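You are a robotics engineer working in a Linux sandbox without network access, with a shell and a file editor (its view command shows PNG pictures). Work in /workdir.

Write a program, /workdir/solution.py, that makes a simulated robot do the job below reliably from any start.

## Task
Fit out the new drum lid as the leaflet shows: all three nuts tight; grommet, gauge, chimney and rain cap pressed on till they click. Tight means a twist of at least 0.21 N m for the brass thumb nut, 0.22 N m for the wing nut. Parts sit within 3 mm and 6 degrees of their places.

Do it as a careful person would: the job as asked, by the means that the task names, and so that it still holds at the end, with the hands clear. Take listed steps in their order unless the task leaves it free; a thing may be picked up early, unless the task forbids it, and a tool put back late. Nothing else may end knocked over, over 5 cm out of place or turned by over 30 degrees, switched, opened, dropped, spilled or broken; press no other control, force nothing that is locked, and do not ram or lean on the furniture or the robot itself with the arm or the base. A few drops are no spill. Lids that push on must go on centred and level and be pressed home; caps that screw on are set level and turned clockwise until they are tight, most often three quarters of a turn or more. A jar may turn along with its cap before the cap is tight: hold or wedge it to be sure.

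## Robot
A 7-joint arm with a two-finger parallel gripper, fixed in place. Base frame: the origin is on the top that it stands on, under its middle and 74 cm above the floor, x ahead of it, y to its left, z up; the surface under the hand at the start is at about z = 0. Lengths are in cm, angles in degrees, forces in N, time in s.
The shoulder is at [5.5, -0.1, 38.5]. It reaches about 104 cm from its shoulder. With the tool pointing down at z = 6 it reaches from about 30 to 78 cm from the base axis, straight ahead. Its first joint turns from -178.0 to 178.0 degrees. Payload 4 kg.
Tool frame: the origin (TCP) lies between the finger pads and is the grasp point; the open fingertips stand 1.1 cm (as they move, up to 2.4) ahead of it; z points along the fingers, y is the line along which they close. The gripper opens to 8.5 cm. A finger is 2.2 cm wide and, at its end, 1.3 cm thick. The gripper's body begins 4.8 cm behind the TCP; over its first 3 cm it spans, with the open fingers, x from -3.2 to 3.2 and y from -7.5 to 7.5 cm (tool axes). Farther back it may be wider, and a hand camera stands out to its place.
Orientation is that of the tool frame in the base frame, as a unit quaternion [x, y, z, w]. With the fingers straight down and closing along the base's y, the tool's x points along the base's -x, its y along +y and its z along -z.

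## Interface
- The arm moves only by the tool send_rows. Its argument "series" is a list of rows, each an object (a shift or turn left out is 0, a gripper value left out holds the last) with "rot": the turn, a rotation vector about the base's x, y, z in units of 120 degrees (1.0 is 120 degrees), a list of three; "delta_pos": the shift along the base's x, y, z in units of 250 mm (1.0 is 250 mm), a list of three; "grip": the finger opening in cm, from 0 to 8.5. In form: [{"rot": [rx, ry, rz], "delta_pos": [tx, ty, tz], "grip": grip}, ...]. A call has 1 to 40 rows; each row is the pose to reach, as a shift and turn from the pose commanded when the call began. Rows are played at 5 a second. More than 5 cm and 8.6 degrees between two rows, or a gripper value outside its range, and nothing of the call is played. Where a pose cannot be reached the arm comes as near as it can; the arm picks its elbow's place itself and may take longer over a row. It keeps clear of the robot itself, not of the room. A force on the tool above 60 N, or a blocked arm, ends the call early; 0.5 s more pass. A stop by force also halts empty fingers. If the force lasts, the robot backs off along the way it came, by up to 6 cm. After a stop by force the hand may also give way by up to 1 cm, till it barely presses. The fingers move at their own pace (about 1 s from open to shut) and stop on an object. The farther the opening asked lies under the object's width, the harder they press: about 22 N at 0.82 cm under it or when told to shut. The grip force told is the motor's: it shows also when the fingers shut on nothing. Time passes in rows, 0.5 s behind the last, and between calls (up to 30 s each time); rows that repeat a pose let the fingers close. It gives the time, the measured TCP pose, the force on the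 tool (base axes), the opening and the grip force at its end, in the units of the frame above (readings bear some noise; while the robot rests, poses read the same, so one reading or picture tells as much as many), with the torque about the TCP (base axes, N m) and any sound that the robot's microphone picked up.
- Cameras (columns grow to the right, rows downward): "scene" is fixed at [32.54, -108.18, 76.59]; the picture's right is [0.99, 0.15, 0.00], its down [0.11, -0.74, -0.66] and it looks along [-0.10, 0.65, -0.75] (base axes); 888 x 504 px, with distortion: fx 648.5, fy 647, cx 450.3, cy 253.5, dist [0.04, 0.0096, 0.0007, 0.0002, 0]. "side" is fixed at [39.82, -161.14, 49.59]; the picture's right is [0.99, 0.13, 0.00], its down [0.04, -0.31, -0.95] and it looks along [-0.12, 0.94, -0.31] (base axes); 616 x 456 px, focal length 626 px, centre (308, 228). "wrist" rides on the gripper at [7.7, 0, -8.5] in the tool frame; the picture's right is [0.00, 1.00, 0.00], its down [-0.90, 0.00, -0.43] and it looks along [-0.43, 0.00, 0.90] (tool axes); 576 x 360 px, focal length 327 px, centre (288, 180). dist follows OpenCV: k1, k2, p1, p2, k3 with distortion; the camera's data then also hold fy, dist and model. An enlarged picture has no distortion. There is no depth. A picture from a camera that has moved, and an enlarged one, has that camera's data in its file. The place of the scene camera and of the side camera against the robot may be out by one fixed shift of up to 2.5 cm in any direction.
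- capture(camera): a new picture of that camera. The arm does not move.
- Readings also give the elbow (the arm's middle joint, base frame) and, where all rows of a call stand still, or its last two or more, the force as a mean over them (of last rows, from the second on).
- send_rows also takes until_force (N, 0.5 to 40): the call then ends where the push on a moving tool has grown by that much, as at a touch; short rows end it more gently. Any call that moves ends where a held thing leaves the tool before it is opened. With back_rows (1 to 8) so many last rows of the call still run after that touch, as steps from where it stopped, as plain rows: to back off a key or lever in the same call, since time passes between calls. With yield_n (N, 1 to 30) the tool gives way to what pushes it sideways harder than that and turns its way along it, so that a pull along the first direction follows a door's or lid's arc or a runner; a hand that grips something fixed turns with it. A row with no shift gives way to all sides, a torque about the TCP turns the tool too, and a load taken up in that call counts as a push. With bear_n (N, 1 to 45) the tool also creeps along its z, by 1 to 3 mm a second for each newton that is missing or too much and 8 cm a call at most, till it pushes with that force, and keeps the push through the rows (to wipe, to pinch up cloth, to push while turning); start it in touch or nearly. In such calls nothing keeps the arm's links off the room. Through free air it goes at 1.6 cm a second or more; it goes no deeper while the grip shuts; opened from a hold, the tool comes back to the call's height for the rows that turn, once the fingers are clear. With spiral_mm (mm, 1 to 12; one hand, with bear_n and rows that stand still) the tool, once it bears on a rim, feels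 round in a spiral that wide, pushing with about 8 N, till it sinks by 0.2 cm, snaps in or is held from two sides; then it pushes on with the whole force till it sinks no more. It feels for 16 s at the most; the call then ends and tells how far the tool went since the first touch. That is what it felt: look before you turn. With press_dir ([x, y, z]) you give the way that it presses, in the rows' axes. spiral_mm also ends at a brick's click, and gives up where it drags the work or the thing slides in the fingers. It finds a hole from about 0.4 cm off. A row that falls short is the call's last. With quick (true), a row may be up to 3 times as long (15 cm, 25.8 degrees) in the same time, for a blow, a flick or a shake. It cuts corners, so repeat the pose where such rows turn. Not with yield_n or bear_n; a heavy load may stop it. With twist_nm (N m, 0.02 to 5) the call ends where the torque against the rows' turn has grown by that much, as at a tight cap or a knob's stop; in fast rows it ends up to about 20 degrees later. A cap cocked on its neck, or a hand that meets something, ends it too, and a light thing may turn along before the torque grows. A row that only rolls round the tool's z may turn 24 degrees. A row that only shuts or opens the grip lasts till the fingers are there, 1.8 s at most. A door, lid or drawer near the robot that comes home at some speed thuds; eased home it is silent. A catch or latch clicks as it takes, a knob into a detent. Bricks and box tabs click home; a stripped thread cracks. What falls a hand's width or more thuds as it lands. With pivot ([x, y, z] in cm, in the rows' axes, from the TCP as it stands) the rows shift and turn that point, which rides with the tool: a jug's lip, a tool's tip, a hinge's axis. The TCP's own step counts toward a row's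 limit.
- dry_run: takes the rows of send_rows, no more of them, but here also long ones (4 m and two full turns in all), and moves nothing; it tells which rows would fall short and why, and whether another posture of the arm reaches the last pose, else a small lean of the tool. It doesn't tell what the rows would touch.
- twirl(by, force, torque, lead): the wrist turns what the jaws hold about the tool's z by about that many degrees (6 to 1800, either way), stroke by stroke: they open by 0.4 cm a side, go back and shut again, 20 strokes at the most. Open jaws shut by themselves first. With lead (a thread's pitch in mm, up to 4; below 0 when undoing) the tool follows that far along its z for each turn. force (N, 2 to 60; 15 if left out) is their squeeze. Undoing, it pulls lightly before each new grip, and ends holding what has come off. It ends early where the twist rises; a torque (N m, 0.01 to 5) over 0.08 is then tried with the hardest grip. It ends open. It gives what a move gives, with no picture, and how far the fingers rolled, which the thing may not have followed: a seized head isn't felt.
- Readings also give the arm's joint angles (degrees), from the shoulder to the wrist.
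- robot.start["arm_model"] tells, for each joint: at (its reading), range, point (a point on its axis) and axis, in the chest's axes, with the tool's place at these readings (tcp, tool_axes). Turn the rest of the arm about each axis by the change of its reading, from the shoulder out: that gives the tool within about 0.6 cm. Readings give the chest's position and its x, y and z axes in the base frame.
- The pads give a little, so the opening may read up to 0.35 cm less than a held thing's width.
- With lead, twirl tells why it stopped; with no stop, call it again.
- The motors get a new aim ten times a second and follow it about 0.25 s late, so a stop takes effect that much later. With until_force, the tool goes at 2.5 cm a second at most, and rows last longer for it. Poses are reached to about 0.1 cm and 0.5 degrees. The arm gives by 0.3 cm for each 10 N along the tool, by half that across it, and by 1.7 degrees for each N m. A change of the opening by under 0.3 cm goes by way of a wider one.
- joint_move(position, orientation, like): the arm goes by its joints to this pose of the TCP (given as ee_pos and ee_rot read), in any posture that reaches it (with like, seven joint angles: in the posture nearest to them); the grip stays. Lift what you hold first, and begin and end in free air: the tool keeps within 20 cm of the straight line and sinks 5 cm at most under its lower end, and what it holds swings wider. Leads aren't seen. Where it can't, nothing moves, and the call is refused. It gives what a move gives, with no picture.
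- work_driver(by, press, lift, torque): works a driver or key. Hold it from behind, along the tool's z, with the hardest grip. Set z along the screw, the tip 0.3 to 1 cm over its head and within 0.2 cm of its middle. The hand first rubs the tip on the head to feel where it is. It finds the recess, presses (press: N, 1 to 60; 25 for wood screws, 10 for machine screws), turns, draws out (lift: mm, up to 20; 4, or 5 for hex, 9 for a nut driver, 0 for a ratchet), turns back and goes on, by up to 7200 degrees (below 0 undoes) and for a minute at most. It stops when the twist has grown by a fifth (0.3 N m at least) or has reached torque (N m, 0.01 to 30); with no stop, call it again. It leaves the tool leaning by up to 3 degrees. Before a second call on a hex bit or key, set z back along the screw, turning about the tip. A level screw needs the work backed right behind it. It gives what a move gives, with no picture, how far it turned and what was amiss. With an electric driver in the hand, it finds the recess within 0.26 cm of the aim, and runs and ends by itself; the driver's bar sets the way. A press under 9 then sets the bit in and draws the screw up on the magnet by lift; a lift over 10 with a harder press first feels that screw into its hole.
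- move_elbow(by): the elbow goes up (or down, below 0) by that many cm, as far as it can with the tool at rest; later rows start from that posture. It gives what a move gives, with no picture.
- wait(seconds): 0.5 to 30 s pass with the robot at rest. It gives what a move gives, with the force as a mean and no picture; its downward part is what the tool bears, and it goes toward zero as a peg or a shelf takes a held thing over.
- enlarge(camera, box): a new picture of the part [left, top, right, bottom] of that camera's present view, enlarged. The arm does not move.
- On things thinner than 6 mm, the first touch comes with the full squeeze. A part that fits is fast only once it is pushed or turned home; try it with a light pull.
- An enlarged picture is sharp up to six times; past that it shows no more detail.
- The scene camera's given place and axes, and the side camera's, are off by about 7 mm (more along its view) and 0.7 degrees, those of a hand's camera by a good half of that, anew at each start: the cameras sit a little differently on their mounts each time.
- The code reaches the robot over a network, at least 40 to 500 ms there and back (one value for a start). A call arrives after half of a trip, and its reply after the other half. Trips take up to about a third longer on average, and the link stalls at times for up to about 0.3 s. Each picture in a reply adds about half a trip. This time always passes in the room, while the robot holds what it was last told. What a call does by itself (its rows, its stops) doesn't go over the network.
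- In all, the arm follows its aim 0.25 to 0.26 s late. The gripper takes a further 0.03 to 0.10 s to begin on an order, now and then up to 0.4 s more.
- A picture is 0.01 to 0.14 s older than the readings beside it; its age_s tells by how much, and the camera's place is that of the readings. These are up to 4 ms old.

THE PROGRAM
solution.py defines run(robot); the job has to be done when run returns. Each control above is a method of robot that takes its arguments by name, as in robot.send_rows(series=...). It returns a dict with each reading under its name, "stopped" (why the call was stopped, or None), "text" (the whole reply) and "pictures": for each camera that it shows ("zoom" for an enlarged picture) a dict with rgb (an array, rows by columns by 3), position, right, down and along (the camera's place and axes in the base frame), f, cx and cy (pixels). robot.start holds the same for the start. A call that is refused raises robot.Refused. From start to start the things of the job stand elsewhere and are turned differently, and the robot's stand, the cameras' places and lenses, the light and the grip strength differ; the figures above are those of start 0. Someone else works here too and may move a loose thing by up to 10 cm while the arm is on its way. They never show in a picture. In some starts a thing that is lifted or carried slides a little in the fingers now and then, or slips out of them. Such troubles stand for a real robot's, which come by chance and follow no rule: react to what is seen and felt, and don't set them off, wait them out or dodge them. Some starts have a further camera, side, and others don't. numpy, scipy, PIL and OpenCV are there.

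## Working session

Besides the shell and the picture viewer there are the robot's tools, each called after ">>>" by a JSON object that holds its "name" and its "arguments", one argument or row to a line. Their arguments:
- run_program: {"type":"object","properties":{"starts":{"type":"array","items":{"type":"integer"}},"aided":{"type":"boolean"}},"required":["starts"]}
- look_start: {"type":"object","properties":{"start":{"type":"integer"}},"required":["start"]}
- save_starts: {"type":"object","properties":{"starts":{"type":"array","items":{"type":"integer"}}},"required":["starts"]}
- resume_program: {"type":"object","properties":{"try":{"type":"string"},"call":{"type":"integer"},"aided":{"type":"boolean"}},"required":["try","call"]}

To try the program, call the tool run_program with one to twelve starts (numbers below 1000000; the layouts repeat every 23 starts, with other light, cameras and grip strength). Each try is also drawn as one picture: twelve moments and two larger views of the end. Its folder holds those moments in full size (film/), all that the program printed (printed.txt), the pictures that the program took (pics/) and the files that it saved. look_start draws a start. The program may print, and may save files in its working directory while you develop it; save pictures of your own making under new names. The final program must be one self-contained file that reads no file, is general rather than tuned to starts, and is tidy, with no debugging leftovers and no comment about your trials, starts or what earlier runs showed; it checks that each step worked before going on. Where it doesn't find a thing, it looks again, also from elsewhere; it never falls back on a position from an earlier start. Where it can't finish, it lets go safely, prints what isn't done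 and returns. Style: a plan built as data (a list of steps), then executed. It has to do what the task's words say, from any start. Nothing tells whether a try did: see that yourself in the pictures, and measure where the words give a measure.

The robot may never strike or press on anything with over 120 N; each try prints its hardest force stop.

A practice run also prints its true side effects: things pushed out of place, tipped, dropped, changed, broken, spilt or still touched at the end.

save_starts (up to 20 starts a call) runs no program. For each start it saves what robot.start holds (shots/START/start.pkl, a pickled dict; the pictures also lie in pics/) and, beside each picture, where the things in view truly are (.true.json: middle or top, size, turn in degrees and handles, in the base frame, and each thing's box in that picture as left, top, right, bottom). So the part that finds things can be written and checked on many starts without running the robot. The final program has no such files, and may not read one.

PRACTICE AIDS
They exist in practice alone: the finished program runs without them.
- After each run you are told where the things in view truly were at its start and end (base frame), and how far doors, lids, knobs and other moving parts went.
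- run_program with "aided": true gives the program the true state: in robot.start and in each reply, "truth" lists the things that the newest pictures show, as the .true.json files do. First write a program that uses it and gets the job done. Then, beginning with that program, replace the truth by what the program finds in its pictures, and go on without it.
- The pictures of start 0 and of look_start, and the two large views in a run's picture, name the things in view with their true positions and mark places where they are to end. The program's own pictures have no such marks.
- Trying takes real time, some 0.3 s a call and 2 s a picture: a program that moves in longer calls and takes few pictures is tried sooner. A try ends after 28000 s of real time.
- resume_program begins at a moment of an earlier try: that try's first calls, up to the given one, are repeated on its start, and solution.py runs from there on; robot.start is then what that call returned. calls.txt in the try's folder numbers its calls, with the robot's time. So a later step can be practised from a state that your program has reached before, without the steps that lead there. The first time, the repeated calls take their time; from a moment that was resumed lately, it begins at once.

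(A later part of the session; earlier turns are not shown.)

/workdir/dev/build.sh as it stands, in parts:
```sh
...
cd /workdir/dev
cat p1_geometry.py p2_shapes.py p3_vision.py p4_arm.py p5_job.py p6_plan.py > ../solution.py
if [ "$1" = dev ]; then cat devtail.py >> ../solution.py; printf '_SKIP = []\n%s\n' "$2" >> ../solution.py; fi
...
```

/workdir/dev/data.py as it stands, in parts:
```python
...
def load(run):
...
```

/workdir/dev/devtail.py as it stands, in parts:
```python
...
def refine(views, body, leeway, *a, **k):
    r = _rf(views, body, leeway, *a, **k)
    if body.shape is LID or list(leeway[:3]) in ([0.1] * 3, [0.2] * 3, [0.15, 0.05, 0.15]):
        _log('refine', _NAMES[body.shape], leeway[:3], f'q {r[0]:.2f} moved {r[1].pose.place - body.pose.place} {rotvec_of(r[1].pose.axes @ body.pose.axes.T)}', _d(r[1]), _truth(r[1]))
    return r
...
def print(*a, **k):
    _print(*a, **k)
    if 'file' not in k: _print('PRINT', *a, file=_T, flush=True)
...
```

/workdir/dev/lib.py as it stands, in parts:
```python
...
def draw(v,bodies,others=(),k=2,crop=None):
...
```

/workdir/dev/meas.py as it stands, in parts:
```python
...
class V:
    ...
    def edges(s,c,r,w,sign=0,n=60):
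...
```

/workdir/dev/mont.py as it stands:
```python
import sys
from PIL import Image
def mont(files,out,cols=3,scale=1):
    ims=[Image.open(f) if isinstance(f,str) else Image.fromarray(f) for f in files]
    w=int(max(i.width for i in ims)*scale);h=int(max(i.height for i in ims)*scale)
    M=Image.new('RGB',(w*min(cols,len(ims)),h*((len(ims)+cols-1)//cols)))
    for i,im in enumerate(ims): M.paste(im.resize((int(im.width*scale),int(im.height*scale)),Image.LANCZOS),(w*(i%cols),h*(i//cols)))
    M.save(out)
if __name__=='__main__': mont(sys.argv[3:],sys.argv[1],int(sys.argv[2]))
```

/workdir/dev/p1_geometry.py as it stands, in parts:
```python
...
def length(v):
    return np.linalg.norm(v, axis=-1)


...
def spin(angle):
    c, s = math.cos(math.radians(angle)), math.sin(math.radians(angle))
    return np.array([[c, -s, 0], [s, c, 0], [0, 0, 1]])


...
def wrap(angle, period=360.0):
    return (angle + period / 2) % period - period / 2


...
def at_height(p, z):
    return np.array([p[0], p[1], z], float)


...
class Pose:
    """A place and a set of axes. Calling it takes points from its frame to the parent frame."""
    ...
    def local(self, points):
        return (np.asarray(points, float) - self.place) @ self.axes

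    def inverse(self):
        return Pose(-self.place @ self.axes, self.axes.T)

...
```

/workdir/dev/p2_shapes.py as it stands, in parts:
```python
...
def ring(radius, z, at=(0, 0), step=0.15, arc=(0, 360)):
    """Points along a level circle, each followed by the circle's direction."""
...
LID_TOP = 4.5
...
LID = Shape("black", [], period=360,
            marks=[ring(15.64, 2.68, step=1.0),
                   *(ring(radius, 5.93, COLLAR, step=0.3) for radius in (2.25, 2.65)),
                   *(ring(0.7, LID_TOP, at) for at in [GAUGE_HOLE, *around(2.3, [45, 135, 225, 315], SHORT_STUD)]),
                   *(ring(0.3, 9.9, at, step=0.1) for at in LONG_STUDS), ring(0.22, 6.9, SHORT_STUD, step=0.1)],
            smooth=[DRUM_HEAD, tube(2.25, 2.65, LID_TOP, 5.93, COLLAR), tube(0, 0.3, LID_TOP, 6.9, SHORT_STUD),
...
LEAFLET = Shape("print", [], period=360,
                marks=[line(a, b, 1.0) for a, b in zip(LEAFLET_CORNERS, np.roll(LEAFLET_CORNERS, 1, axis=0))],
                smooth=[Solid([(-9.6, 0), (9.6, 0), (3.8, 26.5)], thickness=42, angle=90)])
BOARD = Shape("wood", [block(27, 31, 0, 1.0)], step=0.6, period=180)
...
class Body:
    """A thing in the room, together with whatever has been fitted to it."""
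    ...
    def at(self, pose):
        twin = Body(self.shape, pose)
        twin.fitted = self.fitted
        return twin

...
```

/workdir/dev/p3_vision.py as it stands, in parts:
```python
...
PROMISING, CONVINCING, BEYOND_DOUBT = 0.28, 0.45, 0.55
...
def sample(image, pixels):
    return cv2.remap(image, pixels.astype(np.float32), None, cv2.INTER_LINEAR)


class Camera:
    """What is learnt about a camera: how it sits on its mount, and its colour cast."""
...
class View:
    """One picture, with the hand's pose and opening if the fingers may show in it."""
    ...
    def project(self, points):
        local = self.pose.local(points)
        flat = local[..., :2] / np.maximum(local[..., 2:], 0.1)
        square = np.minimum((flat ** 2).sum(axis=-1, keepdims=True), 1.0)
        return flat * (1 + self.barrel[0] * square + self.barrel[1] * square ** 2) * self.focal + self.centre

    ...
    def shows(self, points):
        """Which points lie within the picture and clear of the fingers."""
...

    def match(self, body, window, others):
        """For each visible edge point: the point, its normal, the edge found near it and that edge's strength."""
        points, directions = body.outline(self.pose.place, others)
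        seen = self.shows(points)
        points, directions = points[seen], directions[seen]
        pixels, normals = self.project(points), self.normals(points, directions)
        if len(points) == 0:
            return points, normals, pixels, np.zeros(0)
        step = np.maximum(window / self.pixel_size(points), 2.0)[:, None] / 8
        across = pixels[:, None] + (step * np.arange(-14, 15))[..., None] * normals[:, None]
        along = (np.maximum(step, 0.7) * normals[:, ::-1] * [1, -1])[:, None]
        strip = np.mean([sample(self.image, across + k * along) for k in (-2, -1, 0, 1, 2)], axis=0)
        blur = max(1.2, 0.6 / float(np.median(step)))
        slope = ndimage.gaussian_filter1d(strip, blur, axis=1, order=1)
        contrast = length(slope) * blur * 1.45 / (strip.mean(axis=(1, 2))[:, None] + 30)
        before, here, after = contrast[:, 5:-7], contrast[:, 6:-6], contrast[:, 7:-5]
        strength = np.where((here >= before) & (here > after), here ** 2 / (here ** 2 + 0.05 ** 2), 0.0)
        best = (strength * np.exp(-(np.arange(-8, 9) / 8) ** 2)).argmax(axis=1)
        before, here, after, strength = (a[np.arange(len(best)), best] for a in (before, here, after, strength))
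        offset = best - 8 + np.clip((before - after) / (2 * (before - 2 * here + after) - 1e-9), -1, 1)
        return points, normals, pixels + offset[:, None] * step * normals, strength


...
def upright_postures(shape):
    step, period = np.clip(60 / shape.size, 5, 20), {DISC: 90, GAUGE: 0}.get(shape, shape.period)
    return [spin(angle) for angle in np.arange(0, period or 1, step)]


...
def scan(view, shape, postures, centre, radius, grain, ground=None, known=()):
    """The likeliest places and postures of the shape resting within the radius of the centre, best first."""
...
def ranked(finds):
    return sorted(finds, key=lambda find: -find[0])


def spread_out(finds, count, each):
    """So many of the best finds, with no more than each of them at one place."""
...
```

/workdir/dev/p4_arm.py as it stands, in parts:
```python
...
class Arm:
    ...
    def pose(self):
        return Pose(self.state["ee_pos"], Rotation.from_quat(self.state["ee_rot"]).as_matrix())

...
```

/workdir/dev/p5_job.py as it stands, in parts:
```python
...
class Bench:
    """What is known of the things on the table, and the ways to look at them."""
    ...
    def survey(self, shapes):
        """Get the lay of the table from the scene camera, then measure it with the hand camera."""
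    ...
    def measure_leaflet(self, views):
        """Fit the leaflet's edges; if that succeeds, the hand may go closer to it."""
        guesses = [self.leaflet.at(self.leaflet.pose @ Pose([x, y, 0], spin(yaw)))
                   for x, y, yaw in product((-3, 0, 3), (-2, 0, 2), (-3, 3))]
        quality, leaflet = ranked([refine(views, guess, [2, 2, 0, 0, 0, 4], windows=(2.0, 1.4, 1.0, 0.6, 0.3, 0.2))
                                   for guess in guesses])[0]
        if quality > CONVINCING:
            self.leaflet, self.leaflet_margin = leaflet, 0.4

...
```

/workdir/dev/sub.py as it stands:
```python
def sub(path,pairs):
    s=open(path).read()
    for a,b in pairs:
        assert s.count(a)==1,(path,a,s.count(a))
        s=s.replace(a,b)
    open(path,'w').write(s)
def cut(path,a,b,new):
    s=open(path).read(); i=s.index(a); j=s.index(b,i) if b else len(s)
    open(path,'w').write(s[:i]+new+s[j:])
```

View /tmp/m.png

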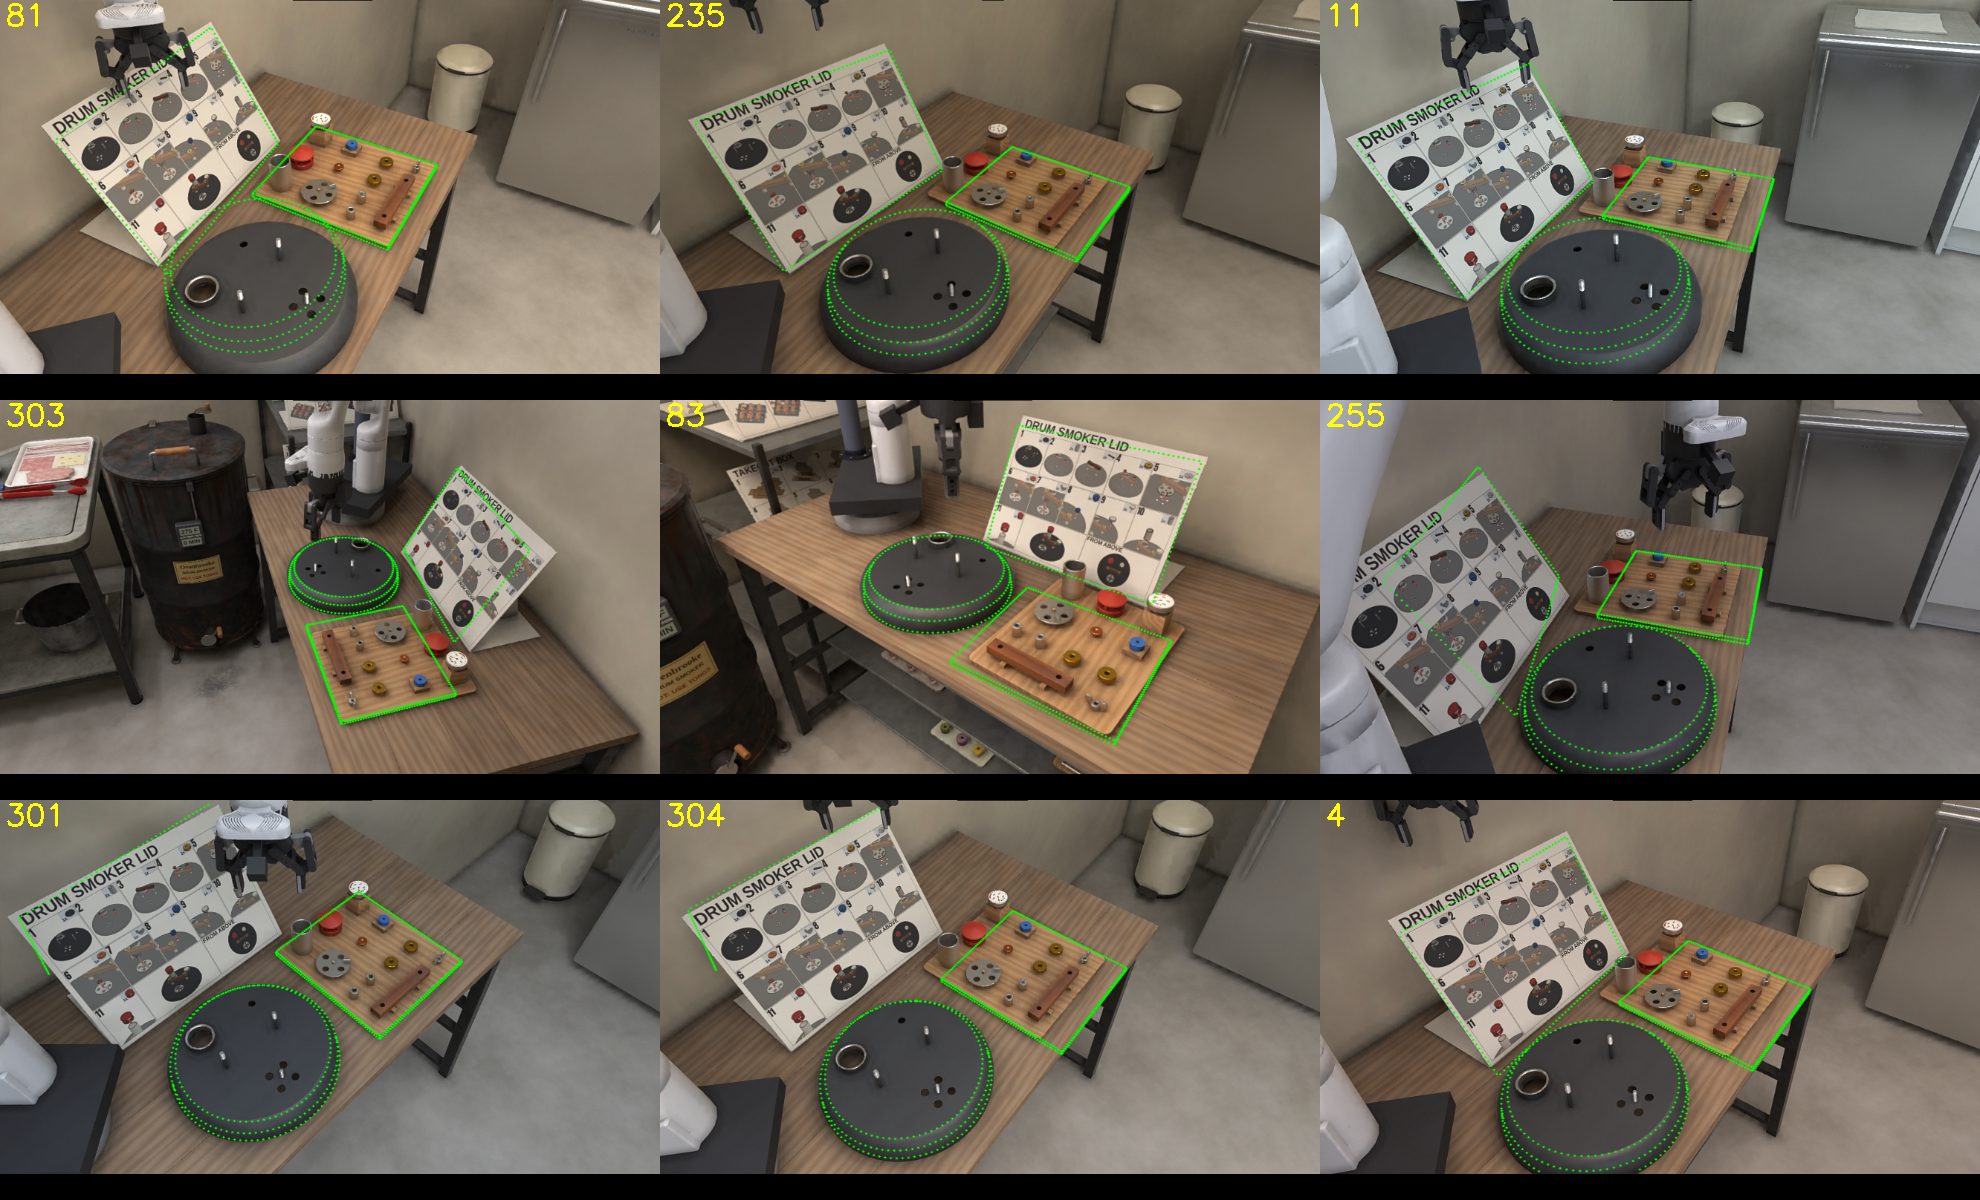

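```bash
cd /workdir/dev && cat > t60.py <<'EOF'
from lib import *
import json,glob,os
TR=pickle.load(open('/tmp/TR.pkl','rb'))
S=sorted(map(int,os.listdir('/workdir/shots')))
E=[]
for s in S:
    st=pickle.load(open(f'/workdir/shots/{s}/start.pkl','rb'))
    eye=np.array(st['pictures']['scene']['position'])
    C=pickle.load(open(f'/tmp/sc/{s}.pkl','rb'))
    lid,board=[Pose(*X[0]) for X in C[:2]]
    F=[Pose(*p) for p in C[2]]
    ok=[p for p in F if max(p.local(lid.place)[1],p.local(board.place)[1])<-15]
    c,y=TR[s%23]['leaflet']; T=Pose([*c,0],spin(y))
    d=T.local(ok[0].place)[:2]; dy=wrap(ok[0].yaw-y)
    dl=lid.place[:2]-TR[s%23]['drum lid'][0]; db=board.place[:2]-TR[s%23]['hardware board'][0]
    E.append([*d,dy,length(dl),length(db),T.local(eye)[1],T.local(at_height(TR[s%23]['drum lid'][0],0))[1],T.local(st['ee_pos'])[1],st['ee_pos'][2]])
    if length(d)>4.5 or abs(dy)>8 or length(dl)>5 or length(db)>5: print(s,len(ok),'leaf',d,round(dy),'lid',dl,'board',db,[ (T.local(p.place)[:2].round().tolist(),round(wrap(p.yaw-y))) for p in ok[1:4]])
E=np.array(E); print(E.min(0),E.max(0),sep='\n')
print({tuple(np.round(pickle.load(open(f'/workdir/shots/{s}/start.pkl','rb'))['ee_rot'],1)) for s in S})
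EOF
python3 t60.py; ls /workdir/runs/026_start12/pics | head -24; cat /workdir/runs/026_start12/pics/00[1-3]*wrist.json | head -c 900; cat data.py
```

```text
0 17 leaf [-2.7   3.35] 1 lid [-1.53  4.79] board [-3.78 -0.81] [([-4.0, 3.0], 1), ([-3.0, 4.0], 1), ([-6.0, 4.0], -9)]
2 18 leaf [2.38 4.5 ] 4 lid [2.41 1.29] board [3.03 0.8 ] [([2.0, 3.0], 4), ([1.0, 4.0], -6), ([2.0, 5.0], -6)]
4 21 leaf [ 0.31 -2.11] 4 lid [ 0.61 -2.46] board [-2.64 -6.45] [([1.0, -2.0], 4), ([1.0, -0.0], 4), ([3.0, 0.0], -6)]
7 16 leaf [0.55 4.5 ] 5 lid [3.12 1.57] board [3.04 0.64] [([1.0, 3.0], 5), ([1.0, 5.0], 5), ([2.0, 3.0], 5)]
11 23 leaf [1.1  0.96] -2 lid [ 4.6  -1.32] board [-2.76 -5.06] [([0.0, -0.0], -2), ([1.0, 0.0], -2), ([1.0, 1.0], -2)]
62 15 leaf [-2.08  4.01] 4 lid [0.67 2.94] board [0.45 2.26] [([-2.0, 4.0], 4), ([-5.0, 4.0], -6), ([-6.0, 5.0], -6)]
81 16 leaf [-1.06 -0.54] 4 lid [6.97 0.62] board [0.49 0.56] [([-0.0, 1.0], 4), ([-0.0, 1.0], 4), ([-0.0, 1.0], 4)]
83 17 leaf [-3.91  3.51] 6 lid [-1.69  4.15] board [-4.01  1.85] [([-5.0, 4.0], 6), ([-10.0, 3.0], -24), ([-11.0, 4.0], -24)]
230 16 leaf [-3.4   3.74] 1 lid [-1.    3.89] board [-0.28  2.86] [([-3.0, 2.0], 1), ([-3.0, 4.0], 1), ([-6.0, 3.0], -9)]
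235 20 leaf [1.82 4.23] -2 lid [ 6.04 -0.09] board [ 0.38 -3.5 ] [([2.0, 3.0], -2), ([2.0, 3.0], -2), ([-0.0, 3.0], 8)]
238 21 leaf [-0.26  0.24] 3 lid [ 1.27 -0.24] board [-2.16 -5.28] [([-0.0, 1.0], 3), ([0.0, 2.0], 3), ([-1.0, 1.0], 3)]
255 25 leaf [7.95 0.26] 14 lid [ 0.58 -1.43] board [-2.85 -5.43] [([8.0, 1.0], 14), ([3.0, -0.0], 4), ([4.0, 2.0], -6)]
259 18 leaf [-2.29  3.06] 6 lid [-0.3  1.9] board [-4.37 -2.78] [([-3.0, 3.0], 6), ([-0.0, 2.0], -4), ([-8.0, 3.0], -14)]
265 17 leaf [-2.28  2.09] 4 lid [-0.88  1.22] board [-4.31 -2.89] [([-2.0, 2.0], 4), ([-1.0, 2.0], -6), ([-1.0, 1.0], -6)]
284 17 leaf [-0.35 -1.81] 3 lid [ 0.22 -1.24] board [-3.73 -5.75] [([3.0, 1.0], -7), ([-1.0, -2.0], 3), ([2.0, 0.0], -7)]
287 17 leaf [-4.06  2.58] -2 lid [-0.14  4.11] board [0.55 2.41] [([-1.0, 3.0], -2), ([-5.0, 4.0], -2), ([-9.0, 5.0], -12)]
303 18 leaf [-5.53  3.55] -6 lid [-0.95  4.67] board [-3.23  2.73] [([-3.0, 4.0], 4), ([-4.0, 5.0], 4), ([-7.0, 5.0], -6)]
[ -5.53  -2.11  -6.     0.27   0.34 -93.37 -31.03 -58.47  26.64]
[  7.95   4.5   14.     7.     6.97 -46.84 -27.92   8.1   37.59]
{(np.float64(0.0), np.float64(1.0), np.float64(0.0), np.float64(0.0))}
000_scene.json
000_scene.png
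000_side.json
000_side.png
000_wrist.json
000_wrist.png
003_wrist.json
003_wrist.png
006_wrist.json
006_wrist.png
008_wrist.json
008_wrist.png
011_wrist.json
011_wrist.png
013_wrist.json
013_wrist.png
016_wrist.json
016_wrist.png
018_wrist.json
018_wrist.png
021_zoom.json
021_zoom.png
023_zoom.json
023_zoom.png
{"position": [19.36, -43.0, 36.32], "right": [-0.9522, -0.3056, -0.0012], "down": [-0.2946, 0.9168, 0.2698], "along": [-0.0814, 0.2573, -0.963], "f": 326.9, "cx": 288.0, "cy": 180.0, "age_s": 0.041}import pickle, glob, numpy as np, os
from PIL import Image
def load(run):
    log=pickle.load(open(f'/workdir/runs/{run}/log.pkl','rb'))
    if 'rgb' in log[0]['pic']: return log
    fs=[f for f in sorted(glob.glob(f'/workdir/runs/{run}/pics/*.png'),key=lambda f:int(os.path.basename(f).split('_')[0])) if not os.path.basename(f).startswith('000_')]
    assert len(fs)>=len(log),(len(fs),len(log))
    for e,f in zip(log,fs):
        e['file']=f; e['pic']['rgb']=np.array(Image.open(f).convert('RGB'))
    return log
```

```bash
cd /workdir/dev && cat > t61.py <<'EOF'
# gather the survey's wrist views of earlier tries
from lib import *
import json,glob,os
from PIL import Image
TR=pickle.load(open('/tmp/TR.pkl','rb'))
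out=[]
for d in sorted(glob.glob('/workdir/runs/02[0-6]_start*')):
    s=int(d.split('start')[1]); fs=sorted(glob.glob(d+'/pics/*_wrist.png'),key=lambda f:int(os.path.basename(f).split('_')[0]))[1:8]
    if len(fs)<7 or int(os.path.basename(fs[-1]).split('_')[0])>30: continue
    pics=[dict(json.load(open(f[:-3]+'json')),rgb=np.array(Image.open(f).convert('RGB'))) for f in fs]
    cam=Camera(); eye=Pose([7.7,0,-8.5],np.array([[0,1,0],[-0.9,0,-0.43],[-0.43,0,0.9]]).T)
    eye.axes=Rotation.from_matrix(eye.axes).as_matrix()
    V=[View(p,cam) for p in pics]
    for v in V: v.hand=(v.nominal@eye.inverse(),8.5)
    c,y=TR[s%23]['drum lid']
    q,lid=refine(V[1:5],Body(LID,Pose([*c,0],spin(y))),[1,1,0.03,0,0,3],mount_leeway=[0.5]*6,windows=(1.0,0.7,0.5,0.3,0.2,0.12,0.1))
    paint=V[1].project(lid.pose(ring(11.5,LID_TOP)[:,:3])); grey=np.median(sample(V[1].image,paint[None])[0],axis=0); cam.cast=(grey/grey.mean()).astype(np.float32)
    c,y=TR[s%23]['leaflet']; t0=time.time()
    q2,leaf=refine(V[1:],Body(LEAFLET,Pose([*c,0],spin(y))),[2,2,0,0,0,4],windows=(2.0,1.4,1.0,0.6,0.3,0.2))
    print(os.path.basename(d),round(q,2),round(q2,2),leaf.pose.place[:2]-c,round(leaf.pose.yaw-y,1),round(time.time()-t0,2),flush=True)
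    out.append(dict(s=s,run=d,pics=pics,mount=cam.mount,cast=cam.cast,hands=[(v.hand[0].place,v.hand[0].axes) for v in V]))
    if s==12: cv2.imwrite('/tmp/m.png',np.vstack([np.hstack([draw(v,[leaf],k=1) for v in V[i:i+3]]) for i in (1,4)])[...,::-1])
pickle.dump(out,open('/tmp/survey.pkl','wb'))
EOF
export OMP_NUM_THREADS=1; python3 t61.py
```

```text
021_start0 0.75 0.72 [0.15 0.21] -0.1 0.1
021_start1 0.74 0.57 [0.09 0.22] -0.2 0.11
021_start2 0.7 0.59 [0.02 0.18] 0.4 0.14
021_start3 0.75 0.62 [0.05 0.15] 0.0 0.15
021_start5 0.75 0.49 [0.05 0.35] 0.6 0.11
021_start7 0.76 0.7 [0.16 0.13] 0.2 0.1
022_start46 0.68 0.59 [0.11 0.1 ] -0.1 0.1
022_start47 0.75 0.62 [0.25 0.19] -0.3 0.14
022_start48 0.68 0.61 [-0.08  0.42] 0.4 0.18
022_start49 0.76 0.66 [0.06 0.2 ] -0.1 0.1
022_start50 0.75 0.65 [0.05 0.16] -0.2 0.11
022_start51 0.75 0.48 [-0.    0.31] 0.7 0.09
022_start52 0.7 0.49 [-0.08  0.49] 0.3 0.12
022_start53 0.74 0.67 [0.2  0.24] 0.2 0.16
022_start54 0.74 0.7 [0.17 0.23] 0.3 0.15
022_start55 0.75 0.61 [0.09 0.22] -0.1 0.11
022_start57 0.76 0.48 [0.15 0.37] 0.4 0.13
022_start73 0.69 0.51 [0.08 0.24] -0.1 0.11
023_start69 0.76 0.56 [0.16 0.21] -0.2 0.13
023_start70 0.76 0.49 [0.06 0.3 ] -0.3 0.18
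023_start71 0.76 0.45 [0.08 0.24] 0.6 0.11
023_start72 0.67 0.56 [0.15 0.36] -0.1 0.11
023_start74 0.74 0.72 [0.2  0.09] 0.2 0.14
023_start75 0.75 0.5 [0.11 0.36] -0.0 0.18
023_start76 0.68 0.68 [0.14 0.13] 0.3 0.12
023_start77 0.76 0.65 [0.19 0.21] 0.3 0.11
023_start78 0.74 0.68 [0.09 0.29] -0.1 0.1
023_start80 0.77 0.54 [0.13 0.26] 0.0 0.11
024_start92 0.75 0.43 [0.06 0.5 ] 0.1 0.11
024_start93 0.72 0.65 [0.15 0.15] -0.5 0.11
024_start94 0.77 0.54 [-0.03  0.36] 0.7 0.11
024_start95 0.74 0.55 [-0.02  0.43] 0.1 0.1
025_start100 0.74 0.52 [0.06 0.36] 0.4 0.1
025_start101 0.74 0.63 [0.22 0.15] -0.2 0.1
025_start103 0.74 0.62 [0.23 0.08] -0.3 0.1
025_start115 0.71 0.65 [0.03 0.15] -0.0 0.1
025_start116 0.75 0.64 [0.1  0.16] -0.2 0.11
025_start117 0.76 0.47 [-0.07  0.4 ] 0.9 0.11
025_start96 0.75 0.44 [0.13 0.28] -0.2 0.11
025_start97 0.76 0.53 [0.11 0.32] 0.5 0.1
025_start98 0.75 0.62 [0.19 0.41] -0.1 0.1
025_start99 0.75 0.68 [-0.02  0.35] 0.4 0.11
026_start12 0.76 0.62 [0.18 0.14] 0.2 0.11
026_start13 0.74 0.53 [0.01 0.24] 0.6 0.11
026_start15 0.74 0.7 [0.21 0.17] -0.6 0.11
026_start16 0.72 0.48 [0.07 0.32] 0.1 0.11
```

View /tmp/m.png

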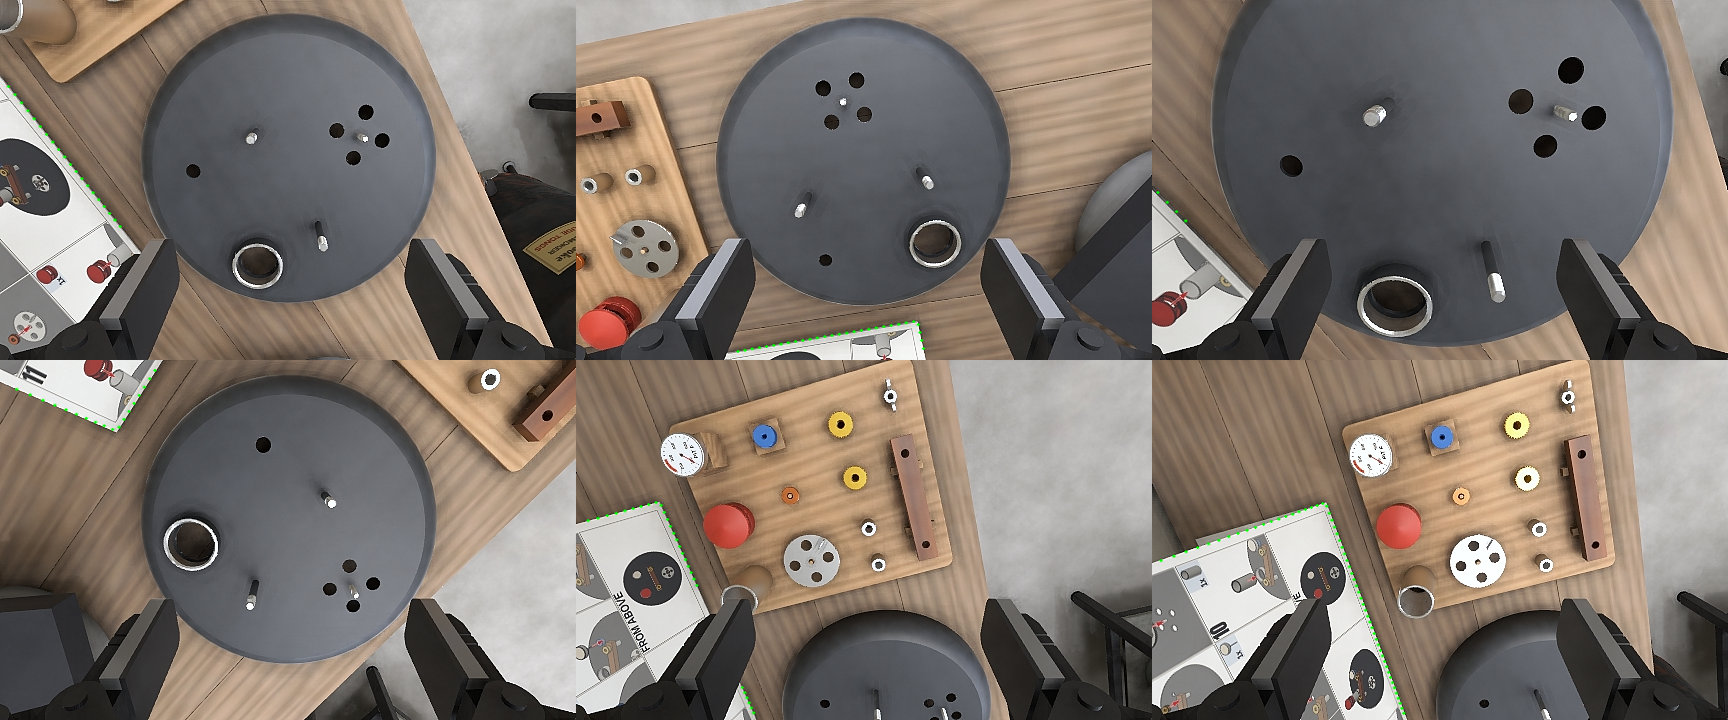

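```bash
cd /workdir/dev && cat > t62.py <<'EOF'
from lib import *
TR=pickle.load(open('/tmp/TR.pkl','rb'))
D=pickle.load(open('/tmp/survey.pkl','rb'))[int(sys.argv[1])::2]
rng=np.random.default_rng(int(sys.argv[1]))
for d in D:
    cam=Camera(); cam.mount,cam.cast=d['mount'],d['cast']
    V=[View(p,cam,(Pose(*h),8.5)) for p,h in zip(d['pics'],d['hands'])]
    c,y=TR[d['s']%23]['leaflet']; T=Pose([*c,0],spin(y)); off=rng.uniform(-1,1,3)*[8,5,13]
    G=T@Pose([*off[:2],0],spin(off[2])); t0=time.time()
    fits=ranked([refine(V[1:],Body(LEAFLET,G@Pose([x,yy,0],spin(yaw))),[2,2,0,0,0,4],windows=(2.0,1.4,1.0,0.6,0.3,0.2)) for x,yy,yaw in product(range(-6,7,3),range(-4,5,2),range(-9,10,6))])
    good=lambda b: length(b.pose.place[:2]-c)<1 and abs(wrap(b.pose.yaw-y))<2
    w=[(q,b) for q,b in fits if not good(b)][0]
    t1=time.time()
    c2,y2=TR[d['s']%23]['hardware board']; off2=rng.uniform(-1,1,2)*9
    B=scan(V[5],BOARD,upright_postures(BOARD),np.array([*(c2+off2),0]),12,0.3)
    bf=[refine(V[5:],b,[1,1,0,0,0,3],windows=(1.0,0.6,0.3,0.15)) for b in B[:1]+[b for _,b in spread_out([(-i,b) for i,b in enumerate(B)],6,1)[1:]]]
    print(d['run'][14:],off.round(),'OK ' if good(fits[0][1]) else 'BAD',round(fits[0][0],2),sum(good(b) for _,b in fits),'wrong',round(w[0],2),T.local(w[1].pose.place)[:2].round(1),round(wrap(w[1].pose.yaw-y)),round(t1-t0),'| board',bf[0][1].pose.place[:2]-c2,round(wrap(bf[0][1].pose.yaw-y2,180),1),[round(q,2) for q,_ in bf],round(time.time()-t1),flush=True)
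EOF
export OMP_NUM_THREADS=1; (timeout 570 python3 t62.py 0 > /tmp/a.txt & timeout 570 python3 t62.py 1 > /tmp/b.txt; wait); sort /tmp/a.txt /tmp/b.txt | tr -s ' '
```

```text
021_start0 [ 2. -2. -12.] OK 0.72 1 wrong 0.65 [1. 0.3] 0 15 | board [0.1 0.07] -0.1 [0.48, 0.33, 0.11, 0.1, 0.1, 0.11] 2
021_start1 [ 0. 5. -9.] OK 0.57 1 wrong 0.5 [-1.5 9.4] 0 13 | board [0.02 0.05] -0.1 [0.53, 0.18, 0.13, 0.1, 0.11, 0.13] 2
021_start2 [7. 1. 6.] OK 0.59 2 wrong 0.52 [3.8 0.2] 0 16 | board [ 0.03 -0.05] -0.2 [0.5, 0.35, 0.13, 0.11, 0.1, 0.1] 2
021_start3 [-1. 3. -2.] OK 0.62 2 wrong 0.48 [1. 0.2] 0 15 | board [0.04 0.01] -0.0 [0.46, 0.15, 0.11, 0.09, 0.1, 0.12] 2
021_start5 [ 5. -5. 9.] BAD 0.4 0 wrong 0.4 [ 8.3 -2.4] 4 14 | board [0.06 0.11] 0.3 [0.45, 0.16, 0.13, 0.09, 0.08] 2
021_start7 [ 4. 0. -4.] OK 0.7 4 wrong 0.6 [1.1 0.2] 0 15 | board [0.08 0.03] -0.2 [0.5, 0.16, 0.14, 0.11, 0.08, 0.1] 2
022_start46 [-5. 4. 1.] OK 0.59 5 wrong 0.46 [-8.4 0.1] 0 14 | board [ 0.06 -0.03] -0.3 [0.49, 0.13, 0.08, 0.09, 0.07, 0.07] 2
022_start47 [-1. -4. -3.] OK 0.62 1 wrong 0.5 [5.9 0.2] -1 15 | board [0.12 0.06] -0.1 [0.43, 0.42, 0.14, 0.11, 0.1, 0.16] 2
022_start48 [-8. -4. 4.] OK 0.61 2 wrong 0.52 [-5.8 0.2] 0 13 | board [-0.01 0.05] -0.1 [0.55, 0.12, 0.1, 0.08, 0.09, 0.07] 2
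022_start49 [ 4. -2. -0.] OK 0.67 3 wrong 0.57 [9. 0.2] 0 12 | board [-0.02 0.07] -0.2 [0.48, 0.15, 0.21, 0.13, 0.11, 0.09] 3
022_start50 [-2. 5. 13.] BAD 0.54 1 wrong 0.54 [-1.1 0.2] 0 11 | board [-0.08 0.09] 0.0 [0.5, 0.15, 0.15, 0.16, 0.11, 0.13] 2
022_start51 [ 4. 0. -6.] OK 0.49 4 wrong 0.45 [ 9.5 -2.4] 3 11 | board [0.02 0.03] 0.3 [0.45, 0.18, 0.13, 0.13, 0.12, 0.13] 2
022_start52 [ 3. -1. -9.] OK 0.49 3 wrong 0.35 [3.5 0.3] 0 12 | board [-0.09 0.04] 0.3 [0.52, 0.13, 0.09, 0.08, 0.09] 2
022_start53 [ 0. -4. 3.] OK 0.67 3 wrong 0.59 [-6.5 -3. ] 0 15 | board [0.12 0.16] -0.2 [0.52, 0.16, 0.16, 0.13, 0.13, 0.15] 2
022_start54 [-3. -0. 10.] OK 0.7 3 wrong 0.57 [4. 0.3] 0 13 | board [0.09 0.09] -0.1 [0.51, 0.17, 0.15, 0.11, 0.07, 0.1] 2
022_start55 [ 7. -5. 1.] OK 0.61 2 wrong 0.38 [9. 0.1] 0 14 | board [0.04 0.05] -0.0 [0.49, 0.33, 0.12, 0.14, 0.12] 2
022_start57 [ 1. -2. 2.] OK 0.5 3 wrong 0.37 [ 4.6 -2. ] 3 13 | board [ 0.18 -0.01] 0.3 [0.47, 0.17, 0.11, 0.12, 0.09] 2
022_start73 [2. 4. 2.] OK 0.51 4 wrong 0.41 [8.7 0.2] -1 13 | board [-0.01 0.04] 0.1 [0.49, 0.3, 0.11, 0.07, 0.07] 2
023_start69 [ 6. -3. 3.] OK 0.56 3 wrong 0.45 [ 9.5 -2.6] -3 13 | board [0.12 0.03] 0.1 [0.5, 0.15, 0.13, 0.12, 0.1, 0.11] 2
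023_start70 [0. 0. 7.] OK 0.49 2 wrong 0.43 [-0.1 1.3] -2 14 | board [0.02 0.13] 0.1 [0.44, 0.17, 0.14, 0.12, 0.09, 0.1] 2
023_start71 [ 5. -3. 10.] BAD 0.53 3 wrong 0.53 [ 0.7 -0.7] -1 13 | board [ 0.18 -0. ] 0.1 [0.5, 0.2, 0.13, 0.1, 0.1, 0.11] 2
023_start72 [ 3. 3. -8.] OK 0.56 2 wrong 0.43 [-5.2 0.4] 0 13 | board [0.09 0.08] 0.1 [0.54, 0.12, 0.06, 0.1] 2
023_start74 [-6. -0. 8.] OK 0.72 2 wrong 0.62 [-5.8 0.2] 0 15 | board [0.08 0.06] -0.3 [0.46, 0.21, 0.16, 0.13, 0.14, 0.11] 2
023_start75 [-7. 4. 9.] OK 0.5 1 wrong 0.44 [-9.9 0.3] 0 12 | board [0.05 0.1 ] 0.2 [0.46, 0.17, 0.13, 0.14, 0.14, 0.11] 2
023_start76 [ -2. -3. -11.] OK 0.68 2 wrong 0.62 [-5.1 0.2] 0 13 | board [ 0.04 -0.07] -0.2 [0.57, 0.1, 0.1, 0.1, 0.09, 0.1] 2
023_start77 [-4. -5. 4.] BAD 0.58 1 wrong 0.58 [ 0.8 -3.1] -1 14 | board [0.13 0.07] 0.0 [0.49, 0.15, 0.18, 0.13, 0.13] 2
023_start78 [ 3. -3. 11.] OK 0.68 2 wrong 0.56 [-4.7 0.3] 0 13 | board [0.06 0.06] -0.0 [0.53, 0.24, 0.15, 0.1, 0.11, 0.13] 2
023_start80 [-3. -3. 4.] OK 0.54 2 wrong 0.48 [-0.1 -2.3] 4 14 | board [0.06 0.11] 0.0 [0.51, 0.14, 0.15, 0.14, 0.08] 2
024_start92 [ 2. 4. -2.] OK 0.51 4 wrong 0.39 [-3.6 9.3] -4 13 | board [0.18 0.21] 0.5 [0.47, 0.21, 0.14, 0.15, 0.13, 0.15] 2
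024_start93 [-6. -0. 10.] OK 0.65 2 wrong 0.53 [-1. 0.2] 0 13 | board [-0.01 0.09] -0.2 [0.48, 0.36, 0.12, 0.12, 0.08, 0.1] 2
024_start94 [-1. 1. 13.] OK 0.53 2 wrong 0.44 [-5.7 0.2] 1 15 | board [0.09 0.04] 0.2 [0.51, 0.12, 0.13, 0.14, 0.1, 0.12] 3
024_start95 [-8. 2. 11.] OK 0.55 1 wrong 0.41 [-8.6 0.3] 0 14 | board [-0.02 0.1 ] 0.2 [0.56, 0.13, 0.11, 0.09, 0.09, 0.09] 2
025_start100 [ 4. -0. 1.] OK 0.53 4 wrong 0.42 [9. 0.4] 0 14 | board [0.04 0.13] 0.2 [0.52, 0.14, 0.12, 0.13, 0.12, 0.11] 2
025_start101 [ 3. -3. 7.] OK 0.63 4 wrong 0.53 [1.1 0.3] 0 16 | board [0.12 0.06] -0.3 [0.41, 0.29, 0.17, 0.16, 0.12, 0.09] 2
025_start103 [ 4. 2. 11.] OK 0.62 4 wrong 0.49 [8.8 0.2] 0 13 | board [0.08 0.05] -0.3 [0.49, 0.17, 0.11, 0.09, 0.08] 2
025_start115 [-7. 3. -9.] OK 0.65 2 wrong 0.45 [-10.9 0.1] 0 12 | board [0. 0.04] 0.0 [0.47, 0.33, 0.09, 0.11, 0.11, 0.1] 3
025_start116 [ 7. 5. -13.] BAD 0.4 0 wrong 0.4 [0. 1.2] -2 12 | board [0.05 0.05] -0.0 [0.46, 0.37, 0.19, 0.17, 0.14, 0.13] 2
025_start117 [ 3. -3. -3.] BAD 0.57 2 wrong 0.57 [ 1.6 -0.8] -1 15 | board [0.16 0.01] 0.3 [0.48, 0.19, 0.15, 0.1, 0.11, 0.12] 2
025_start96 [ 7. -4. 12.] BAD 0.33 0 wrong 0.33 [ 7.8 -1.9] 0 15 | board [0.1 0.12] 0.3 [0.47, 0.21, 0.14, 0.14, 0.12, 0.12] 2
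025_start97 [-1. -4. 3.] OK 0.53 4 wrong 0.41 [-5.9 0.3] 1 14 | board [0.1 0.15] 0.1 [0.49, 0.33, 0.16, 0.11, 0.09, 0.11] 2
025_start98 [-0. -3. 8.] OK 0.62 3 wrong 0.54 [1. 0.4] 0 12 | board [0.1 0.12] 0.0 [0.51, 0.15, 0.11, 0.12, 0.1, 0.11] 2
025_start99 [ 2. -1. 10.] OK 0.68 4 wrong 0.53 [ 1.1 -3.1] 0 13 | board [-0.05 0.17] 0.1 [0.49, 0.37, 0.16, 0.15, 0.09, 0.12] 2
026_start12 [ 1. -1. 11.] BAD 0.64 0 wrong 0.64 [ 0.8 -2.8] 0 11 | board [0.08 0.12] -0.2 [0.51, 0.24, 0.16, 0.19, 0.13, 0.11] 2
026_start13 [-3. 0. -8.] BAD 0.56 2 wrong 0.56 [-6.9 -3.1] 0 12 | board [ 0.08 -0. ] 0.1 [0.53, 0.19, 0.14, 0.16, 0.13, 0.12] 2
026_start15 [ 2. -5. 6.] OK 0.7 1 wrong 0.51 [4. 0.2] -1 12 | board [0.09 0.16] -0.2 [0.5, 0.14, 0.11, 0.11, 0.09, 0.12] 2
026_start16 [-4. -4. -6.] OK 0.48 3 wrong 0.4 [-6. 0.3] 0 11 | board [0.04 0.05] 0.0 [0.5, 0.12, 0.12, 0.08, 0.08, 0.1] 2
```

```bash
cd /workdir/dev && cp p3_vision.py p5_job.py p6_plan.py bak/ && python3 - <<'EOF'
from sub import sub
sub('p3_vision.py',[('''    def match(self, body, window, others):
''','''    def paling(self, inner, outer):
        """For each row of point pairs, how much paler the picture is at the inner points than at the outer ones."""
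        pale = np.log(self.image.min(axis=2) + 10)
        steps = np.clip(sample(pale, self.project(inner)) - sample(pale, self.project(outer)), -0.5, 0.5)
        return (steps * self.shows(inner) * self.shows(outer)).sum(axis=1)

    def match(self, body, window, others):
''')])
sub('p5_job.py',[('''        """Fit the leaflet's edges; if that succeeds, the hand may go closer to it."""
        guesses = [self.leaflet.at(self.leaflet.pose @ Pose([x, y, 0], spin(yaw)))
                   for x, y, yaw in product((-3, 0, 3), (-2, 0, 2), (-3, 3))]
        quality, leaflet = ranked([refine(views, guess, [2, 2, 0, 0, 0, 4], windows=(2.0, 1.4, 1.0, 0.6, 0.3, 0.2))
                                   for guess in guesses])[0]
        if quality > CONVINCING:
''','''        """Find the rim of the pale paper and fit its edges; if that succeeds, the hand may go closer to it."""
        poses = [self.leaflet.pose @ Pose([x, y, 0], spin(yaw))
                 for x, y, yaw in product(range(-11, 12), range(-7, 8), range(-18, 19, 2))]
        rim = LEAFLET.edges[:, :3]
        inner, outer = (np.array([pose(rim + growth * (rim - rim.mean(axis=0))) for pose in poses])
                        for growth in (-0.06, 0.06))
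        guess = self.leaflet.at(poses[sum(view.paling(inner, outer) for view in views).argmax()])
        quality, leaflet = refine(views, guess, [1, 1, 0, 0, 0, 2], windows=(1.4, 1.0, 0.6, 0.3, 0.2))
        if quality > PROMISING:
''')])
EOF
cat > t63.py <<'EOF'
from lib import *
TR=pickle.load(open('/tmp/TR.pkl','rb'))
D=pickle.load(open('/tmp/survey.pkl','rb'))[int(sys.argv[1])::2]
rng=np.random.default_rng(int(sys.argv[1]))
_r=refine; log=[]
def refine(v,g,*a,**k):
    q,b=_r(v,g,*a,**k); log[:]=[g,q,b]; return q,b
for d in D:
    cam=Camera(); cam.mount,cam.cast=d['mount'],d['cast']
    V=[View(p,cam,(Pose(*h),8.5)) for p,h in zip(d['pics'],d['hands'])]
    c,y=TR[d['s']%23]['leaflet']; T=Pose([*c,0],spin(y)); off=rng.uniform(-1,1,3)*[8,5,14]
    B=Bench(None); B.leaflet=Body(LEAFLET,T@Pose([*off[:2],0],spin(off[2]))); t0=time.time()
    B.measure_leaflet(V[1:]); g,q,b=log
    print(d['run'][14:],off.round(),'coarse',T.local(g.pose.place)[:2].round(1),round(wrap(g.pose.yaw-y),1),'fine',round(q,2),T.local(b.pose.place)[:2].round(1),round(wrap(b.pose.yaw-y),1),round(time.time()-t0),flush=True)
EOF
export OMP_NUM_THREADS=1; (timeout 570 python3 t63.py 0 > /tmp/a.txt & timeout 570 python3 t63.py 1 > /tmp/b.txt; wait); sort /tmp/a.txt /tmp/b.txt | tr -s ' '
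```

```text
Traceback (most recent call last):
  File "/workdir/dev/t63.py", line 13, in <module>
    B.measure_leaflet(V[1:]); g,q,b=log
                              ^^^^^
ValueError: not enough values to unpack (expected 3, got 0)
Traceback (most recent call last):
  File "/workdir/dev/t63.py", line 13, in <module>
    B.measure_leaflet(V[1:]); g,q,b=log
                              ^^^^^
ValueError: not enough values to unpack (expected 3, got 0)
```

```bash
cd /workdir/dev && sed -i 's/^for d in D:/import lib; lib.refine=refine\nfor d in D:/' t63.py && export OMP_NUM_THREADS=1; (timeout 570 python3 t63.py 0 > /tmp/a.txt & timeout 570 python3 t63.py 1 > /tmp/b.txt; wait); sort /tmp/a.txt /tmp/b.txt | tr -s ' '
```

```text
021_start0 [ 2. -2. -13.] coarse [-0.3 0.3] 1.1 fine 0.72 [-0. 0.3] -0.1 8
021_start1 [ 0. 5. -10.] coarse [-0.7 -0.4] 0.0 fine 0.57 [-0.1 0.2] -0.2 7
021_start2 [-8. 3. 12.] coarse [ 0.1 -0.4] -0.4 fine 0.59 [-0.1 0.1] 0.4 6
021_start3 [ 7. -2. -2.] coarse [-0.8 -0.6] -0.1 fine 0.32 [ 0.1 -0.6] -0.4 6
021_start5 [2. 2. 1.] coarse [0.7 0.3] -0.8 fine 0.49 [-0.2 0.3] 0.6 6
021_start7 [ 5. -1. 1.] coarse [ 0.2 -0. ] 1.4 fine 0.7 [0. 0.2] 0.2 6
022_start46 [ 7. 3. -14.] coarse [ 0.9 -0.5] 0.1 fine 0.59 [0. 0.1] -0.1 6
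022_start47 [-8. 3. 1.] coarse [ 0.5 -0.3] -0.9 fine 0.62 [0. 0.3] -0.3 6
022_start48 [ 6. -5. 6.] coarse [ 0.2 -0.3] 0.4 fine 0.61 [-0.3 0.2] 0.4 6
022_start49 [-3. 3. -6.] coarse [-0. -0.4] 0.5 fine 0.66 [-0.1 0.2] -0.1 5
022_start50 [-5. 4. 1.] coarse [ 0.9 -0.2] -0.8 fine 0.5 [0.2 0.2] -0.2 5
022_start51 [-1. -4. -3.] coarse [0.4 0.3] 1.3 fine 0.48 [-0.2 0.2] 0.7 6
022_start52 [ -3. -1. -13.] coarse [-1. -0.3] 0.8 fine 0.49 [-0.4 0.3] 0.3 6
022_start53 [-5. -2. 7.] coarse [-0. 0.2] 1.0 fine 0.67 [-0. 0.3] 0.2 6
022_start54 [-6. 2. 4.] coarse [0.1 0.1] 2.1 fine 0.7 [-0. 0.3] 0.3 5
022_start55 [-4. -0. 13.] coarse [-0.4 -0.4] -0.5 fine 0.61 [-0.1 0.2] -0.1 5
022_start57 [ 2. -1. 14.] coarse [ 0.6 -0.4] -0.1 fine 0.48 [-0.2 0.4] 0.4 6
022_start73 [7. 2. 1.] coarse [0.4 0.1] 1.2 fine 0.51 [-0.1 0.2] -0.1 6
023_start69 [8. 2. 4.] coarse [-1.2 0.2] 0.2 fine 0.56 [-0. 0.3] -0.2 5
023_start70 [-4. -3. 13.] coarse [ 0.8 -0.3] -0.8 fine 0.41 [0.6 0.3] -0.4 5
023_start71 [ 3. -1. -10.] coarse [-0.9 -0.4] -0.2 fine 0.41 [-0.9 0.2] 0.6 5
023_start72 [ 0. -4. 3.] coarse [-1. 0.1] 1.5 fine 0.56 [-0.1 0.4] -0.1 5
023_start74 [ 4. 0. -5.] coarse [-0.5 -0.4] 0.7 fine 0.72 [0.1 0.2] 0.2 5
023_start75 [ 4. 1. 12.] coarse [0.5 0.3] -0.3 fine 0.5 [-0.2 0.3] -0.0 5
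023_start76 [-0. 4. 12.] coarse [ 0.6 -0. ] 2.2 fine 0.68 [0. 0.2] 0.3 7
023_start77 [-7. 0. -1.] coarse [-0.4 0.1] 0.9 fine 0.65 [-0. 0.3] 0.3 7
023_start78 [-2. 1. -5.] coarse [-1.3 0.6] -1.0 fine 0.68 [-0.2 0.3] -0.1 6
023_start80 [-7. 1. 10.] coarse [ 0.4 -0.3] -0.1 fine 0.54 [-0.1 0.3] 0.0 6
024_start92 [ 2. -2. -3.] coarse [0.6 0.4] -1.0 fine 0.35 [0.5 0.5] -0.4 6
024_start93 [ 1. -2. 10.] coarse [ 1.2 -0.4] -0.5 fine 0.53 [0.7 0.2] -0.5 6
024_start94 [ 6. -3. 3.] coarse [ 0.1 -0.1] -0.6 fine 0.54 [-0.3 0.2] 0.7 6
024_start95 [0. 0. 7.] coarse [-0.8 -0. ] 1.1 fine 0.55 [-0.3 0.3] 0.1 6
025_start100 [-7. 3. 8.] coarse [-1.1 0.1] 2.0 fine 0.52 [-0.2 0.3] 0.4 5
025_start101 [-6. 3. 5.] coarse [ 0.7 -0.3] -0.9 fine 0.63 [0. 0.3] -0.2 5
025_start103 [ -4. 4. -12.] coarse [ 0.1 -0.2] -0.4 fine 0.62 [0.1 0.2] -0.3 6
025_start115 [ 5. -3. 8.] coarse [ 1.2 -0.6] 0.5 fine 0.52 [0.8 0.1] -0.2 6
025_start116 [-3. -3. -1.] coarse [0.5 0.4] -1.4 fine 0.64 [-0. 0.2] -0.2 6
025_start117 [-5. -4. 10.] coarse [-0.5 -0.4] -0.1 fine 0.47 [-0.3 0.2] 0.9 6
025_start96 [ 5. -3. -13.] coarse [-0.9 -0.4] -0.5 fine 0.36 [-0.9 0.3] -0.3 6
025_start97 [ 6. 4. -1.] coarse [ 0.7 -0.2] 1.2 fine 0.53 [-0.2 0.3] 0.5 6
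025_start98 [ -2. -3. -11.] coarse [-0.9 -0.1] 0.5 fine 0.62 [-0.2 0.4] -0.1 5
025_start99 [-4. -5. 4.] coarse [-1. 0.3] 2.1 fine 0.68 [-0.3 0.2] 0.4 5
026_start12 [ 1. -2. 5.] coarse [-0.9 -0.2] 0.8 fine 0.56 [-0.8 0.2] 0.2 5
026_start13 [ 4. 3. -6.] coarse [ 1.1 -0.4] -0.1 fine 0.47 [0.8 0.2] 0.5 5
026_start15 [-5. 4. -4.] coarse [0.9 0. ] 0.2 fine 0.57 [0.8 0.3] -0.6 5
026_start16 [-5. 1. 9.] coarse [0.7 0.2] 0.5 fine 0.42 [0.6 0.3] -0.1 5
```

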